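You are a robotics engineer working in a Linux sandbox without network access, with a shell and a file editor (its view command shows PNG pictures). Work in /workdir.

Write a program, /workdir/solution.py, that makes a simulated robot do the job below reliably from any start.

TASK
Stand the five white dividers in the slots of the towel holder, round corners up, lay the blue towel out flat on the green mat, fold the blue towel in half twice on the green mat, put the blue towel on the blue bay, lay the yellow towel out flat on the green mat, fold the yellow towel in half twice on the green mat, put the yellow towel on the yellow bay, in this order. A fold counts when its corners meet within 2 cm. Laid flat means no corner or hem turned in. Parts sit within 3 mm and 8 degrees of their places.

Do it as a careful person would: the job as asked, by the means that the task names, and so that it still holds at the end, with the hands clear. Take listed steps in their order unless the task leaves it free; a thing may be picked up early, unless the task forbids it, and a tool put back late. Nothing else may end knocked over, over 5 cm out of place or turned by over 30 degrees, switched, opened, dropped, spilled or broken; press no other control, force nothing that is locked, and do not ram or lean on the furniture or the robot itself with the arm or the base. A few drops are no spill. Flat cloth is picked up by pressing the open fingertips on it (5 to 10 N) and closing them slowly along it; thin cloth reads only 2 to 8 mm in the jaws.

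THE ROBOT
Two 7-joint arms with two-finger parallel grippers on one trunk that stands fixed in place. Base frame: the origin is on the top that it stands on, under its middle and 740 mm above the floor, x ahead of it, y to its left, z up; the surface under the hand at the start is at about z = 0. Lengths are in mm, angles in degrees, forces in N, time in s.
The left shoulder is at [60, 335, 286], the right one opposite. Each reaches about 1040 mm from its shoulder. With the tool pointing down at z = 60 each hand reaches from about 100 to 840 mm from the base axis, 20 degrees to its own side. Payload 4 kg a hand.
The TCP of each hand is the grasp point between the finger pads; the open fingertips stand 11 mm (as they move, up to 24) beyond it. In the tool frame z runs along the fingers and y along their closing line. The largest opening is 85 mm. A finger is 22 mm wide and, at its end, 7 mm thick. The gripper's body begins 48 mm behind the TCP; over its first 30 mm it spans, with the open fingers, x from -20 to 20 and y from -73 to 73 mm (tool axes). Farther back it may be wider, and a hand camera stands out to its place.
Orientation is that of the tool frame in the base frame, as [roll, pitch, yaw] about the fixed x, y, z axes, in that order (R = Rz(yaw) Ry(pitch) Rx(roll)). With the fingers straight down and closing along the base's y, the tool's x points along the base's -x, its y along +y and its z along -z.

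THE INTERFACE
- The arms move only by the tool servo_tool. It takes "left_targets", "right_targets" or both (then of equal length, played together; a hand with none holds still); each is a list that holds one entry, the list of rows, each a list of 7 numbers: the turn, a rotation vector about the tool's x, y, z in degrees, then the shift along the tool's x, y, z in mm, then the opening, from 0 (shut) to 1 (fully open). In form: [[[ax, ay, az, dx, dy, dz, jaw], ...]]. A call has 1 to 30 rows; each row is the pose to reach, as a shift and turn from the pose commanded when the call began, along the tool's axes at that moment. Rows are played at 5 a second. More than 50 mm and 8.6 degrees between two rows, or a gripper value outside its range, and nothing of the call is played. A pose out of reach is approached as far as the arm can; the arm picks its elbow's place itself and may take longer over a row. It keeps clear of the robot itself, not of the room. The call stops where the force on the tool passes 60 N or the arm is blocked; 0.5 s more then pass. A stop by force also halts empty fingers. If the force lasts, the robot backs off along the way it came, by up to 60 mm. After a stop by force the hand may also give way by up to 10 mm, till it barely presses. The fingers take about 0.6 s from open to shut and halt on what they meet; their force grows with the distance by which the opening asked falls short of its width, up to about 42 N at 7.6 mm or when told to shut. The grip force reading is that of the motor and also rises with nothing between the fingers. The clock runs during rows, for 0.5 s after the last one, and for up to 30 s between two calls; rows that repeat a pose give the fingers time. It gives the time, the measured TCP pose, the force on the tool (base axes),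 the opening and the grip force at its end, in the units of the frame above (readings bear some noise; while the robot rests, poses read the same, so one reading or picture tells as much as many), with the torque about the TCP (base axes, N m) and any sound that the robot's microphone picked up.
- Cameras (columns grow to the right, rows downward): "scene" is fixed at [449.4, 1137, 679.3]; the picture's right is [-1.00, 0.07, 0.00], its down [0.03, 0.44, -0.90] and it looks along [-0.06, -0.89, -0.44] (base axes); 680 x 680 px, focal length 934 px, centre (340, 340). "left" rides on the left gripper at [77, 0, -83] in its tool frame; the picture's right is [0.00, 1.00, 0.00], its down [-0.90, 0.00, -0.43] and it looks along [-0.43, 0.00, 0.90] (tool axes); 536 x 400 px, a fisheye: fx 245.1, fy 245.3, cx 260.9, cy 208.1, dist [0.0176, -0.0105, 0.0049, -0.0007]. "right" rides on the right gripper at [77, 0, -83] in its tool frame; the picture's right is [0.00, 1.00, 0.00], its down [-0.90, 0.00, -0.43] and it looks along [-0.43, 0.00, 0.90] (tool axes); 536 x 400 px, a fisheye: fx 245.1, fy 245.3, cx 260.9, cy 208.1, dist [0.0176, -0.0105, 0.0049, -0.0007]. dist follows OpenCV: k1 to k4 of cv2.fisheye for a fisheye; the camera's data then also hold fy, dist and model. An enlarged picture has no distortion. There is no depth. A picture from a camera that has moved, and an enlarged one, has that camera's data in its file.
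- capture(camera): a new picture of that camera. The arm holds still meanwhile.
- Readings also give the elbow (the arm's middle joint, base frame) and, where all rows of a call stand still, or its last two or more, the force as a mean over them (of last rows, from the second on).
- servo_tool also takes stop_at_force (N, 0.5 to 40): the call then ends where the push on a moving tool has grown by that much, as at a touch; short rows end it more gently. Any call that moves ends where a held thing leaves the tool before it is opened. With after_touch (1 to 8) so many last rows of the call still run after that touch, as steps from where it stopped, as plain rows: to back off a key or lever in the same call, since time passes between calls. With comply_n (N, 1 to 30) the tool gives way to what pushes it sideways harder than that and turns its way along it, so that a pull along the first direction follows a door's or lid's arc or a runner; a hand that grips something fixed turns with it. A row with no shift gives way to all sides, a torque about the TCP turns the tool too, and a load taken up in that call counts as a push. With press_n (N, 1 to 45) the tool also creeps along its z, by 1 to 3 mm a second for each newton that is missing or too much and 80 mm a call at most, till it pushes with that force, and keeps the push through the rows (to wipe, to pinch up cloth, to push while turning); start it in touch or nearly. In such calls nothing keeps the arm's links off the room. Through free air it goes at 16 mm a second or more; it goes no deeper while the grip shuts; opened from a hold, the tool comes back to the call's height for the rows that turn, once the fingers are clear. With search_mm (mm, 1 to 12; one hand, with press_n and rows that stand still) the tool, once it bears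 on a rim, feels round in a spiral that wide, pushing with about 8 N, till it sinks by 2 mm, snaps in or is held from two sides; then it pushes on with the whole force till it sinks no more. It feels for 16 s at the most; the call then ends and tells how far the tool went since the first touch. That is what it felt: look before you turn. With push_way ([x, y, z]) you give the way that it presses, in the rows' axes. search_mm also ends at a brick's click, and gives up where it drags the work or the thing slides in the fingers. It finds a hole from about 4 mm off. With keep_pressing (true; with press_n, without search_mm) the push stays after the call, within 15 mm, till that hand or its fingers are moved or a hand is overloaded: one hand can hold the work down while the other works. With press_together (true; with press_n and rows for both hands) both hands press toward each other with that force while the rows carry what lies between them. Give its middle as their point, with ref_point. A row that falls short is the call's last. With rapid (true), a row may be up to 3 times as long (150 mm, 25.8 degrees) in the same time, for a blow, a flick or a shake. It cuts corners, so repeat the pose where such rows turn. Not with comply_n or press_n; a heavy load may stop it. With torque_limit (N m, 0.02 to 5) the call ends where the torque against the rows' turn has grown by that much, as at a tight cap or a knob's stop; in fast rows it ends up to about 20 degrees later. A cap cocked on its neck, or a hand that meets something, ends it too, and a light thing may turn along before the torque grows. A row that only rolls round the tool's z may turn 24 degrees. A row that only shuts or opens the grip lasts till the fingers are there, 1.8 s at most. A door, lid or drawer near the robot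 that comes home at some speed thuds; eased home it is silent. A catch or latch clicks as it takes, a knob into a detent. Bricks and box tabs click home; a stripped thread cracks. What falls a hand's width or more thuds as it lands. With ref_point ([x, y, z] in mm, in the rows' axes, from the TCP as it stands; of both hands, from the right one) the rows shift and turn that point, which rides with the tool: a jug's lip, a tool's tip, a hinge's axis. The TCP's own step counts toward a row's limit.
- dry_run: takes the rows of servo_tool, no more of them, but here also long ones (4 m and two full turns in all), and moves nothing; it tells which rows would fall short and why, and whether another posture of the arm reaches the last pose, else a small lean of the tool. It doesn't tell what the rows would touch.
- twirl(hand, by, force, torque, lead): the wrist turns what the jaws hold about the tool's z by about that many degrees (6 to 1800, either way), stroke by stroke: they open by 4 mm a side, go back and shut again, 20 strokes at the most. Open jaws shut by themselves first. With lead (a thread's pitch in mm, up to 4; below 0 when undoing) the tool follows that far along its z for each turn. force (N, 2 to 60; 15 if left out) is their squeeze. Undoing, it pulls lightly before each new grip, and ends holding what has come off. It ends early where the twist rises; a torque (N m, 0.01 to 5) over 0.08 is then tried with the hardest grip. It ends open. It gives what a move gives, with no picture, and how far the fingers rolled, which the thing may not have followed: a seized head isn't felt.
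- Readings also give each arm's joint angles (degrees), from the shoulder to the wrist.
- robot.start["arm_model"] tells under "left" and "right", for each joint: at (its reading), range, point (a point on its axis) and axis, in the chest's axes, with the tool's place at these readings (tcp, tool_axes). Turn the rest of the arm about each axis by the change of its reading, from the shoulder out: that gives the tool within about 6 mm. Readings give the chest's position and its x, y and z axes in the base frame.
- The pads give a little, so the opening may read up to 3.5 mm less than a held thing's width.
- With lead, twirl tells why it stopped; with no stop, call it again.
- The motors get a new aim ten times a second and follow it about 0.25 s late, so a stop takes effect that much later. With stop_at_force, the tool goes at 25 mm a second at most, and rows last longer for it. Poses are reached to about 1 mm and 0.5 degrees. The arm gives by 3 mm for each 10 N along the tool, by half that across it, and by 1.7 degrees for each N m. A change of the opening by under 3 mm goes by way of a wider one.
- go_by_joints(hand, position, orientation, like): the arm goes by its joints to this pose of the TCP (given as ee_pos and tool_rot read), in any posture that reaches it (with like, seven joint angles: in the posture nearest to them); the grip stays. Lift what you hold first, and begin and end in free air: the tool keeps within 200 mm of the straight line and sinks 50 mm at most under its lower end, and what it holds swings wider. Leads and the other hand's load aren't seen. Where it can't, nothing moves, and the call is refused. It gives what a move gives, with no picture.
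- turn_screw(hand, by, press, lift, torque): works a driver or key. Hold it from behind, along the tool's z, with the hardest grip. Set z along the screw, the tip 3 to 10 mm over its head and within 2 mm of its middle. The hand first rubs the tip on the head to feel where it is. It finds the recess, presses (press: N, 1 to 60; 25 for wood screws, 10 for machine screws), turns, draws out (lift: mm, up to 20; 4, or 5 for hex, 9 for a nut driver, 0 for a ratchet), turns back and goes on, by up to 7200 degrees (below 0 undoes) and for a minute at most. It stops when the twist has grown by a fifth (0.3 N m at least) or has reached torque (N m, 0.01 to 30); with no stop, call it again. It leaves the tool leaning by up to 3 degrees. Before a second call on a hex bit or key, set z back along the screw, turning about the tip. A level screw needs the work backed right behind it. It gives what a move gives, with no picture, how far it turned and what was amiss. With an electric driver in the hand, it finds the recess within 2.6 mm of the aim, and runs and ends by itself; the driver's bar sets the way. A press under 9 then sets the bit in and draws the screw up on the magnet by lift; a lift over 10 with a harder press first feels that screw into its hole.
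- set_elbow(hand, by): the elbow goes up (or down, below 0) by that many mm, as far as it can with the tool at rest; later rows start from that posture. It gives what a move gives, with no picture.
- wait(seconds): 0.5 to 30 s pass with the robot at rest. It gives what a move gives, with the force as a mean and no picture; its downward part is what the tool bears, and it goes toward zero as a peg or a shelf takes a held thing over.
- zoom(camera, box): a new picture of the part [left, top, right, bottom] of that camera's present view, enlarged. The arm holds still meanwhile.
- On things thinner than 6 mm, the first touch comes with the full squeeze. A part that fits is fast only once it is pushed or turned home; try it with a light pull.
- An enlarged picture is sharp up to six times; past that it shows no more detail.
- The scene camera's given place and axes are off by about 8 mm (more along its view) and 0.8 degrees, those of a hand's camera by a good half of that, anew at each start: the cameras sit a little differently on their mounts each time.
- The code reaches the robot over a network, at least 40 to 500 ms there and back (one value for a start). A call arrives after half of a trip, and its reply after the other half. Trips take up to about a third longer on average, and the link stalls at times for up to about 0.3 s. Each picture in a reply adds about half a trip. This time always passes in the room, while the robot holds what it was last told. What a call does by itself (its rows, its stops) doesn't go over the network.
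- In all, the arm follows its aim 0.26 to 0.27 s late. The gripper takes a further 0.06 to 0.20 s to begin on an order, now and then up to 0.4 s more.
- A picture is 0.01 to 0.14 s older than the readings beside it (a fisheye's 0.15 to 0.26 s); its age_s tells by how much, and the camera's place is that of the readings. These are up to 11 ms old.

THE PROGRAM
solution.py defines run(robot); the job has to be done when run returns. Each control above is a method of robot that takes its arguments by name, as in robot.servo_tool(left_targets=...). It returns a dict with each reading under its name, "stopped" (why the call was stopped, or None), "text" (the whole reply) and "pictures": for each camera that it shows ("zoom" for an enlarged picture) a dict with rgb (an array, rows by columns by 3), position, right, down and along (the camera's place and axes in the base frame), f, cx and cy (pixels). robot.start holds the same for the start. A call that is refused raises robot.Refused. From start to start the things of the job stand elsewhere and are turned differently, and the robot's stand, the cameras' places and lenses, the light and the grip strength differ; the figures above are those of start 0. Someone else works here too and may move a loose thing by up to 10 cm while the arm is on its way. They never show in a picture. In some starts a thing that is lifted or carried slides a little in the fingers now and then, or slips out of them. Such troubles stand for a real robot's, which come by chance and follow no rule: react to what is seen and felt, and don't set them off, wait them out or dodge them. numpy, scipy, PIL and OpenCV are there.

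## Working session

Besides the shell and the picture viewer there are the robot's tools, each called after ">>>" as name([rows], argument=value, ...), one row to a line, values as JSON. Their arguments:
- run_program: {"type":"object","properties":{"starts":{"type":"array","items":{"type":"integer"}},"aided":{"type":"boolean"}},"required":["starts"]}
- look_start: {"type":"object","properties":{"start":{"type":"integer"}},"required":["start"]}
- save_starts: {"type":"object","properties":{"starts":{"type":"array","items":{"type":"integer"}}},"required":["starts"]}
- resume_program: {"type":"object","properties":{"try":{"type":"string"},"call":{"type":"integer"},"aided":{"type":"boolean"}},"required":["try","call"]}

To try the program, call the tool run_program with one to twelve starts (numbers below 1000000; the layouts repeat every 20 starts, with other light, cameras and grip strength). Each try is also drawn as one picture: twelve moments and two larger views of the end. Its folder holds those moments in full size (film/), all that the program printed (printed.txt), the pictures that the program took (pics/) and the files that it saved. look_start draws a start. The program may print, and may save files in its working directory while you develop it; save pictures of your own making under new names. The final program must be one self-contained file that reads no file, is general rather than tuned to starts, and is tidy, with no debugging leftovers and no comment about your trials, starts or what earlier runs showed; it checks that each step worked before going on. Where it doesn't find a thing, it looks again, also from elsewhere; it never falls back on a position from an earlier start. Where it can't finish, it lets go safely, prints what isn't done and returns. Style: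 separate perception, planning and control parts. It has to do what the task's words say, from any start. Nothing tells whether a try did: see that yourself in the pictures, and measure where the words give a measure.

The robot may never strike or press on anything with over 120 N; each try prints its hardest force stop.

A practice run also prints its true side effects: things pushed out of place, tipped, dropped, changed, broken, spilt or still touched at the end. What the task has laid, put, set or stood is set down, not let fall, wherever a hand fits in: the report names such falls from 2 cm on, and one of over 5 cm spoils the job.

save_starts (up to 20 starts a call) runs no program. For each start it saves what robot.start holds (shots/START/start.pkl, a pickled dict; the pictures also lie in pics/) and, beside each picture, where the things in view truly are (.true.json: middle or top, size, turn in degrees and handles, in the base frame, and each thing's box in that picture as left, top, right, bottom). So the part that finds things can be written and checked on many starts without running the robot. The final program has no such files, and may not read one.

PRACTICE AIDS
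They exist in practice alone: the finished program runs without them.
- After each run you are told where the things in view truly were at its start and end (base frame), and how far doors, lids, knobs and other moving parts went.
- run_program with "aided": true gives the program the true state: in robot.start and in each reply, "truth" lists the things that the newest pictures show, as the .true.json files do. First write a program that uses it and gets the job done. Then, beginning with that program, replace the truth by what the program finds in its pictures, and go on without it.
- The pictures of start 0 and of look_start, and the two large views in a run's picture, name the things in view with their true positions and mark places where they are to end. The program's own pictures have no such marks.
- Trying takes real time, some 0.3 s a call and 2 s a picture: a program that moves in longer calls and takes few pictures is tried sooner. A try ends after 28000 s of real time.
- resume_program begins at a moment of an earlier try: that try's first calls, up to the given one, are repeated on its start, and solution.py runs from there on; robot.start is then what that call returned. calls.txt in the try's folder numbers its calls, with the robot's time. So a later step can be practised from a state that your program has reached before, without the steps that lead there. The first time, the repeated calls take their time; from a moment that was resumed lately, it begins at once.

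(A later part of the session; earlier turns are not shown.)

>>> run_program(starts=[1,2,5], aided=true)

```text
start 1: the program ran to its end; ended at 309 s after 137 calls; force stops 0; side effects: none; picture: runs/018_start1/film.png
truly, at the start (base frame, mm): white divider middle [578.0, -422.0, 44.0], turned -9.0 degrees; white divider middle [584.0, -380.0, 44.0], turned -9.0 degrees; white divider middle [591.0, -339.0, 44.0], turned -9.0 degrees; white divider middle [598.0, -297.0, 44.0], turned -9.0 degrees; white divider middle [605.0, -256.0, 44.0], turned -9.0 degrees; blue towel middle [281.0, 348.0, 23.0], its own corners [[221.0, 386.0, 3.0], [297.0, 330.0, 4.0], [364.0, 234.0, 12.0], [226.0, 411.0, 38.0]], 27% lying open; green mat top [365.0, 60.0, 0.0], turned -90.0 degrees; blue bay top [305.0, -237.0, 12.0], turned -90.0 degrees; yellow towel middle [481.0, 348.0, 23.0], its own corners [[421.0, 386.0, 3.0], [497.0, 330.0, 4.0], [566.0, 236.0, 12.0], [426.0, 409.0, 37.0]], 27% lying open; yellow bay top [305.0, -433.0, 12.0], turned -90.0 degrees; wooden towel holder middle [315.0, -335.0, 13.0], turned -90.0 degrees; divider stand middle [591.0, -339.0, 9.0], turned -9.0 degrees
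truly, at the end (base frame, mm): white divider middle [578.0, -422.0, 44.0], turned -9.0 degrees; white divider middle [584.0, -380.0, 44.0], turned -9.0 degrees; white divider middle [591.0, -339.0, 44.0], turned -9.0 degrees; white divider middle [598.0, -297.0, 44.0], turned -9.0 degrees; white divider middle [605.0, -256.0, 44.0], turned -9.0 degrees; blue towel middle [447.0, 128.0, 15.0], its own corners [[506.0, 194.0, 15.0], [513.0, 187.0, 18.0], [510.0, 194.0, 3.0], [505.0, 193.0, 9.0]], 25% lying open; green mat top [365.0, 60.0, 0.0], turned -90.0 degrees; blue bay top [305.0, -237.0, 12.0], turned -90.0 degrees; yellow towel middle [481.0, 348.0, 23.0], its own corners [[421.0, 386.0, 3.0], [497.0, 330.0, 4.0], [566.0, 236.0, 12.0], [426.0, 409.0, 37.0]], 27% lying open; yellow bay top [305.0, -433.0, 12.0], turned -90.0 degrees

start 2: the program ran to its end; ended at 1007 s after 400 calls; force stops 0; side effects: none; picture: runs/018_start2/film.png
truly, at the start (base frame, mm): white divider middle [542.0, -426.0, 44.0], turned -4.0 degrees; white divider middle [545.0, -384.0, 44.0], turned -4.0 degrees; white divider middle [548.0, -342.0, 44.0], turned -4.0 degrees; white divider middle [551.0, -300.0, 44.0], turned -4.0 degrees; white divider middle [553.0, -258.0, 44.0], turned -4.0 degrees; blue towel middle [281.0, 348.0, 23.0], its own corners [[221.0, 386.0, 3.0], [297.0, 330.0, 4.0], [364.0, 234.0, 12.0], [226.0, 411.0, 38.0]], 27% lying open; green mat top [365.0, 60.0, 0.0], turned -90.0 degrees; blue bay top [305.0, -237.0, 12.0], turned -90.0 degrees; yellow towel middle [481.0, 348.0, 23.0], its own corners [[421.0, 386.0, 3.0], [497.0, 330.0, 4.0], [566.0, 236.0, 12.0], [426.0, 409.0, 37.0]], 27% lying open; yellow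 bay top [305.0, -433.0, 12.0], turned -90.0 degrees; divider stand middle [548.0, -342.0, 9.0], turned -4.0 degrees; wooden towel holder middle [315.0, -335.0, 13.0], turned -90.0 degrees
truly, at the end (base frame, mm): white divider middle [542.0, -426.0, 44.0], turned -4.0 degrees; white divider middle [545.0, -384.0, 44.0], turned -4.0 degrees; white divider middle [548.0, -342.0, 44.0], turned -4.0 degrees; white divider middle [551.0, -300.0, 44.0], turned -4.0 degrees; white divider middle [553.0, -258.0, 44.0], turned -4.0 degrees; blue towel middle [395.0, 7.0, 13.0], its own corners [[328.0, 68.0, 3.0], [323.0, 64.0, 7.0], [331.0, 68.0, 13.0], [338.0, 70.0, 24.0]], 26% lying open; green mat top [365.0, 60.0, 0.0], turned -90.0 degrees; blue bay top [305.0, -237.0, 12.0], turned -90.0 degrees; yellow towel middle [481.0, 348.0, 23.0], its own corners [[421.0, 386.0, 3.0], [497.0, 330.0, 4.0], [566.0, 236.0, 12.0], [426.0, 409.0, 37.0]], 27% lying open; yellow bay top [305.0, -433.0, 12.0], turned -90.0 degrees; wooden towel holder middle [315.0, -335.0, 13.0], turned -90.0 degrees

start 5: the program ran to its end; ended at 723 s after 294 calls; force stops 0; side effects: none; picture: runs/018_start5/film.png
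truly, at the start (base frame, mm): white divider middle [565.0, -410.0, 44.0], turned -21.0 degrees; white divider middle [580.0, -370.0, 44.0], turned -21.0 degrees; white divider middle [595.0, -331.0, 44.0], turned -21.0 degrees; white divider middle [610.0, -292.0, 44.0], turned -21.0 degrees; white divider middle [624.0, -253.0, 44.0], turned -21.0 degrees; blue towel middle [281.0, 348.0, 23.0], its own corners [[221.0, 386.0, 3.0], [297.0, 330.0, 4.0], [364.0, 234.0, 12.0], [226.0, 411.0, 38.0]], 27% lying open; green mat top [365.0, 60.0, 0.0], turned -90.0 degrees; blue bay top [305.0, -237.0, 12.0], turned -90.0 degrees; yellow towel middle [481.0, 348.0, 23.0], its own corners [[421.0, 386.0, 3.0], [497.0, 330.0, 4.0], [566.0, 236.0, 12.0], [426.0, 409.0, 37.0]], 27% lying open; yellow bay top [305.0, -433.0, 12.0], turned -90.0 degrees; divider stand middle [595.0, -331.0, 9.0], turned -21.0 degrees; wooden towel holder middle [315.0, -335.0, 13.0], turned -90.0 degrees
truly, at the end (base frame, mm): white divider middle [565.0, -410.0, 44.0], turned -21.0 degrees; white divider middle [580.0, -370.0, 44.0], turned -21.0 degrees; white divider middle [595.0, -331.0, 44.0], turned -21.0 degrees; white divider middle [610.0, -292.0, 44.0], turned -21.0 degrees; white divider middle [624.0, -253.0, 44.0], turned -21.0 degrees; blue towel middle [453.0, 121.0, 14.0], its own corners [[512.0, 185.0, 16.0], [516.0, 180.0, 22.0], [519.0, 191.0, 3.0], [514.0, 190.0, 11.0]], 26% lying open; green mat top [365.0, 60.0, 0.0], turned -90.0 degrees; blue bay top [305.0, -237.0, 12.0], turned -90.0 degrees; yellow towel middle [481.0, 348.0, 23.0], its own corners [[421.0, 386.0, 3.0], [497.0, 330.0, 4.0], [566.0, 236.0, 12.0], [426.0, 409.0, 37.0]], 27% lying open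; yellow bay top [305.0, -433.0, 12.0], turned -90.0 degrees
```

```bash
cd /workdir && for s in 1 2 5; do echo == $s; grep -E ' R |SETBACK|CRASH|Error|pleat|carried|NOTE|real' runs/018_start$s/log.txt | cut -c1-300; done; python3 dev/v.py pics '18:1,2,5:fold_again|put_away' 280 6
```

```text
== 1
# 119 NOTE _custom_run/put_away/_pinch [right hand out of reach, approached as far as the arm can: row 8 (row 8: the arm would meet the robot's body; short by 1.0 mm and 2.0 degrees)]
# 120 NOTE _custom_run/put_away [right hand out of reach, approached as far as the arm can: row 1 (row 1: the arm would meet the other arm; short by 13.0 mm and 4.0 degrees)]
# 120 SETBACK the right hand fell short of its goal
# 122 NOTE _custom_run/_survey/rest/travel [right hand out of reach, approached as far as the arm can: row 3 (row 3: the arm would meet the other arm; short by 40.0 mm and 0.0 degrees)]
# 122 SETBACK the right hand fell short of its goal
# 124 NOTE _custom_run/_survey/rest/travel [right hand out of reach, approached as far as the arm can: row 1 (row 1: the arm would meet the other arm; short by 36.0 mm and 0.0 degrees)]
# 124 SETBACK the right hand fell short of its goal
# 126 NOTE _custom_run/_survey/rest/travel [right hand out of reach, approached as far as the arm can: row 1 (row 1: the arm would meet the other arm; short by 25.0 mm and 0.0 degrees)]
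# 126 SETBACK the right hand fell short of its goal
# 128 NOTE _custom_run/_survey/rest/travel [right hand out of reach, approached as far as the arm can: row 1 (row 1: joint 4, 6 at its end (1 is at the shoulder); short by 25.0 mm and 0.0 degrees)]
# 128 SETBACK the right hand fell short of its goal
# 130 NOTE _custom_run/_survey/rest/travel [right hand out of reach, approached as far as the arm can: row 1 (row 1: joint 4, 6 at its end (1 is at the shoulder); short by 43.0 mm and 0.0 degrees)]
# 130 SETBACK the right hand fell short of its goal
# 132 NOTE _custom_run/_survey/rest/travel [right hand out of reach, approached as far as the arm can: row 1 (row 1: joint 4, 6 at its end (1 is at the shoulder); short by 39.0 mm and 0.0 degrees)]
# 132 SETBACK the right hand fell short of its goal
# 133 NOTE _custom_run/_let_go [right hand out of reach, approached as far as the arm can: row 1 (row 1: joint 4, 6 at its end (1 is at the shoulder); short by 8.0 mm and 0.0 degrees)]
# 134 NOTE _custom_run/_survey/rest/travel [right hand out of reach, approached as far as the arm can: row 1 (row 1: joint 4, 6 at its end (1 is at the shoulder); short by 37.0 mm and 0.0 degrees)]
# 134 SETBACK the right hand fell short of its goal
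# 136 NOTE _custom_run/_survey/rest/travel [right hand out of reach, approached as far as the arm can: row 1 (row 1: joint 4, 6 at its end (1 is at the shoulder); short by 30.0 mm and 0.0 degrees)]
# 136 SETBACK the right hand fell short of its goal
# 137 real 550.3
== 2
# 123 carried 11.8
# 127 R {'STACK_PINCH': (4, 55, 15, 15), 'IRON': (3, 0, 4, -1)} flat 100.0 [3,4,3,13] half [-2,-7,15] [-7,4,10] quarter [[-1,-5,10],[-13,2,11],[-6,-13,17]] [16 22] bay [[-4,-1,8],[-9,2,13],[3,-26,13]] [30 30] at [0,6]
# 135 pleat 6.9
# 213 carried 12.4
# 217 R {'STACK_PINCH': (4, 65, 12, 12), 'IRON': (7, 6, 26, -3)} flat 100.0 [3,3,3,20] half [-10,-12,22] [0,5,5] quarter [[-3,-5,6],[-3,-1,11],[2,-17,19]] [17 25] bay [[-10,3,6],[-8,2,11],[5,-19,14]] [26 27] at [-12,2]
# 224 pleat 8.7
# 293 NOTE _custom_run/put_away/_pinch/travel [right hand out of reach, approached as far as the arm can: row 4 (row 4: the arm would meet the other arm; short by 3.0 mm and 1.0 degrees)]
# 293 SETBACK the right hand fell short of its goal
# 295 NOTE _custom_run/_survey/rest/travel [right hand out of reach, approached as far as the arm can: row 3 (row 3: joint 4, 6 at its end (1 is at the shoulder); short by 46.0 mm and 4.0 degrees)]
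# 295 SETBACK the right hand fell short of its goal
# 305 pleat 4.1
# 396 carried 11.8
# 400 R {'STACK_PINCH': (4, 60, 15, 0), 'IRON': (2, -1.5, 15, -2)} flat 100.0 [3,7,3,5] half [1,-4,7] [-1,4,18] quarter [[0,-3,5],[0,-7,12],[2,-17,23]] [17 28] bay [[-4,5,4],[0,-3,10],[2,-10,21]] [16 23] at [-5,7]
# 400 real 1909.7
== 5
# 122 carried 13.0
# 126 R {'STACK_PINCH': (4, 55, 15, 25), 'STACK_BIAS': 18} flat 100.0 [3,4,3,13] half [-2,-11,12] [0,11,2] quarter [[-1,-10,6],[-4,-9,11],[0,-15,16]] [15 21] bay [[-4,-2,6],[-6,-7,11],[0,-12,14]] [12 18] at [1,5]
# 134 pleat 7.6
# 205 NOTE _custom_run/put_away/_pinch/travel [right hand out of reach, approached as far as the arm can: row 5 (row 5: the arm is stretched; short by 4.0 mm and 1.0 degrees)]
# 205 SETBACK the right hand fell short of its goal
# 207 NOTE _custom_run/_survey/rest/travel [right hand out of reach, approached as far as the arm can: row 1 (row 1: joint 6 at its end (1 is at the shoulder); short by 33.0 mm and 0.0 degrees)]
# 207 SETBACK the right hand fell short of its goal
# 208 NOTE _custom_run/_let_go [right hand out of reach, approached as far as the arm can: row 1 (row 1: joint 6 at its end (1 is at the shoulder); short by 4.0 mm and 0.0 degrees)]
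# 209 NOTE _custom_run/_survey/rest/travel [right hand out of reach, approached as far as the arm can: row 1 (row 1: joint 6 at its end (1 is at the shoulder); short by 24.0 mm and 0.0 degrees)]
# 209 SETBACK the right hand fell short of its goal
# 210 NOTE _custom_run/_let_go [right hand out of reach, approached as far as the arm can: row 1 (row 1: joint 6 at its end (1 is at the shoulder); short by 6.0 mm and 0.0 degrees)]
# 211 NOTE _custom_run/_survey/rest/travel [right hand out of reach, approached as far as the arm can: row 1 (row 1: joint 6 at its end (1 is at the shoulder); short by 19.0 mm and 0.0 degrees)]
# 211 SETBACK the right hand fell short of its goal
# 212 NOTE _custom_run/_let_go [right hand out of reach, approached as far as the arm can: row 1 (row 1: joint 6 at its end (1 is at the shoulder); short by 3.0 mm and 0.0 degrees)]
# 213 NOTE _custom_run/_survey/rest/travel [right hand out of reach, approached as far as the arm can: row 1 (row 1: joint 6 at its end (1 is at the shoulder); short by 3.0 mm and 0.0 degrees)]
# 213 SETBACK the right hand fell short of its goal
# 221 pleat 8.2
# 293 NOTE _custom_run/put_away/_pinch [right hand out of reach, approached as far as the arm can: row 3 (row 3: the arm would meet the other arm; short by 12.0 mm and 0.0 degrees)]
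# 293 SETBACK the right hand fell short of its goal
# 294 real 1308.5
12 tiles
```

```bash
cd /workdir && python3 dev/v.py pics 12:4:71,81,104,68,49 '18:2:fold_again|put_away' '18:5:put_away' 380 4
```

```text
16 tiles
```

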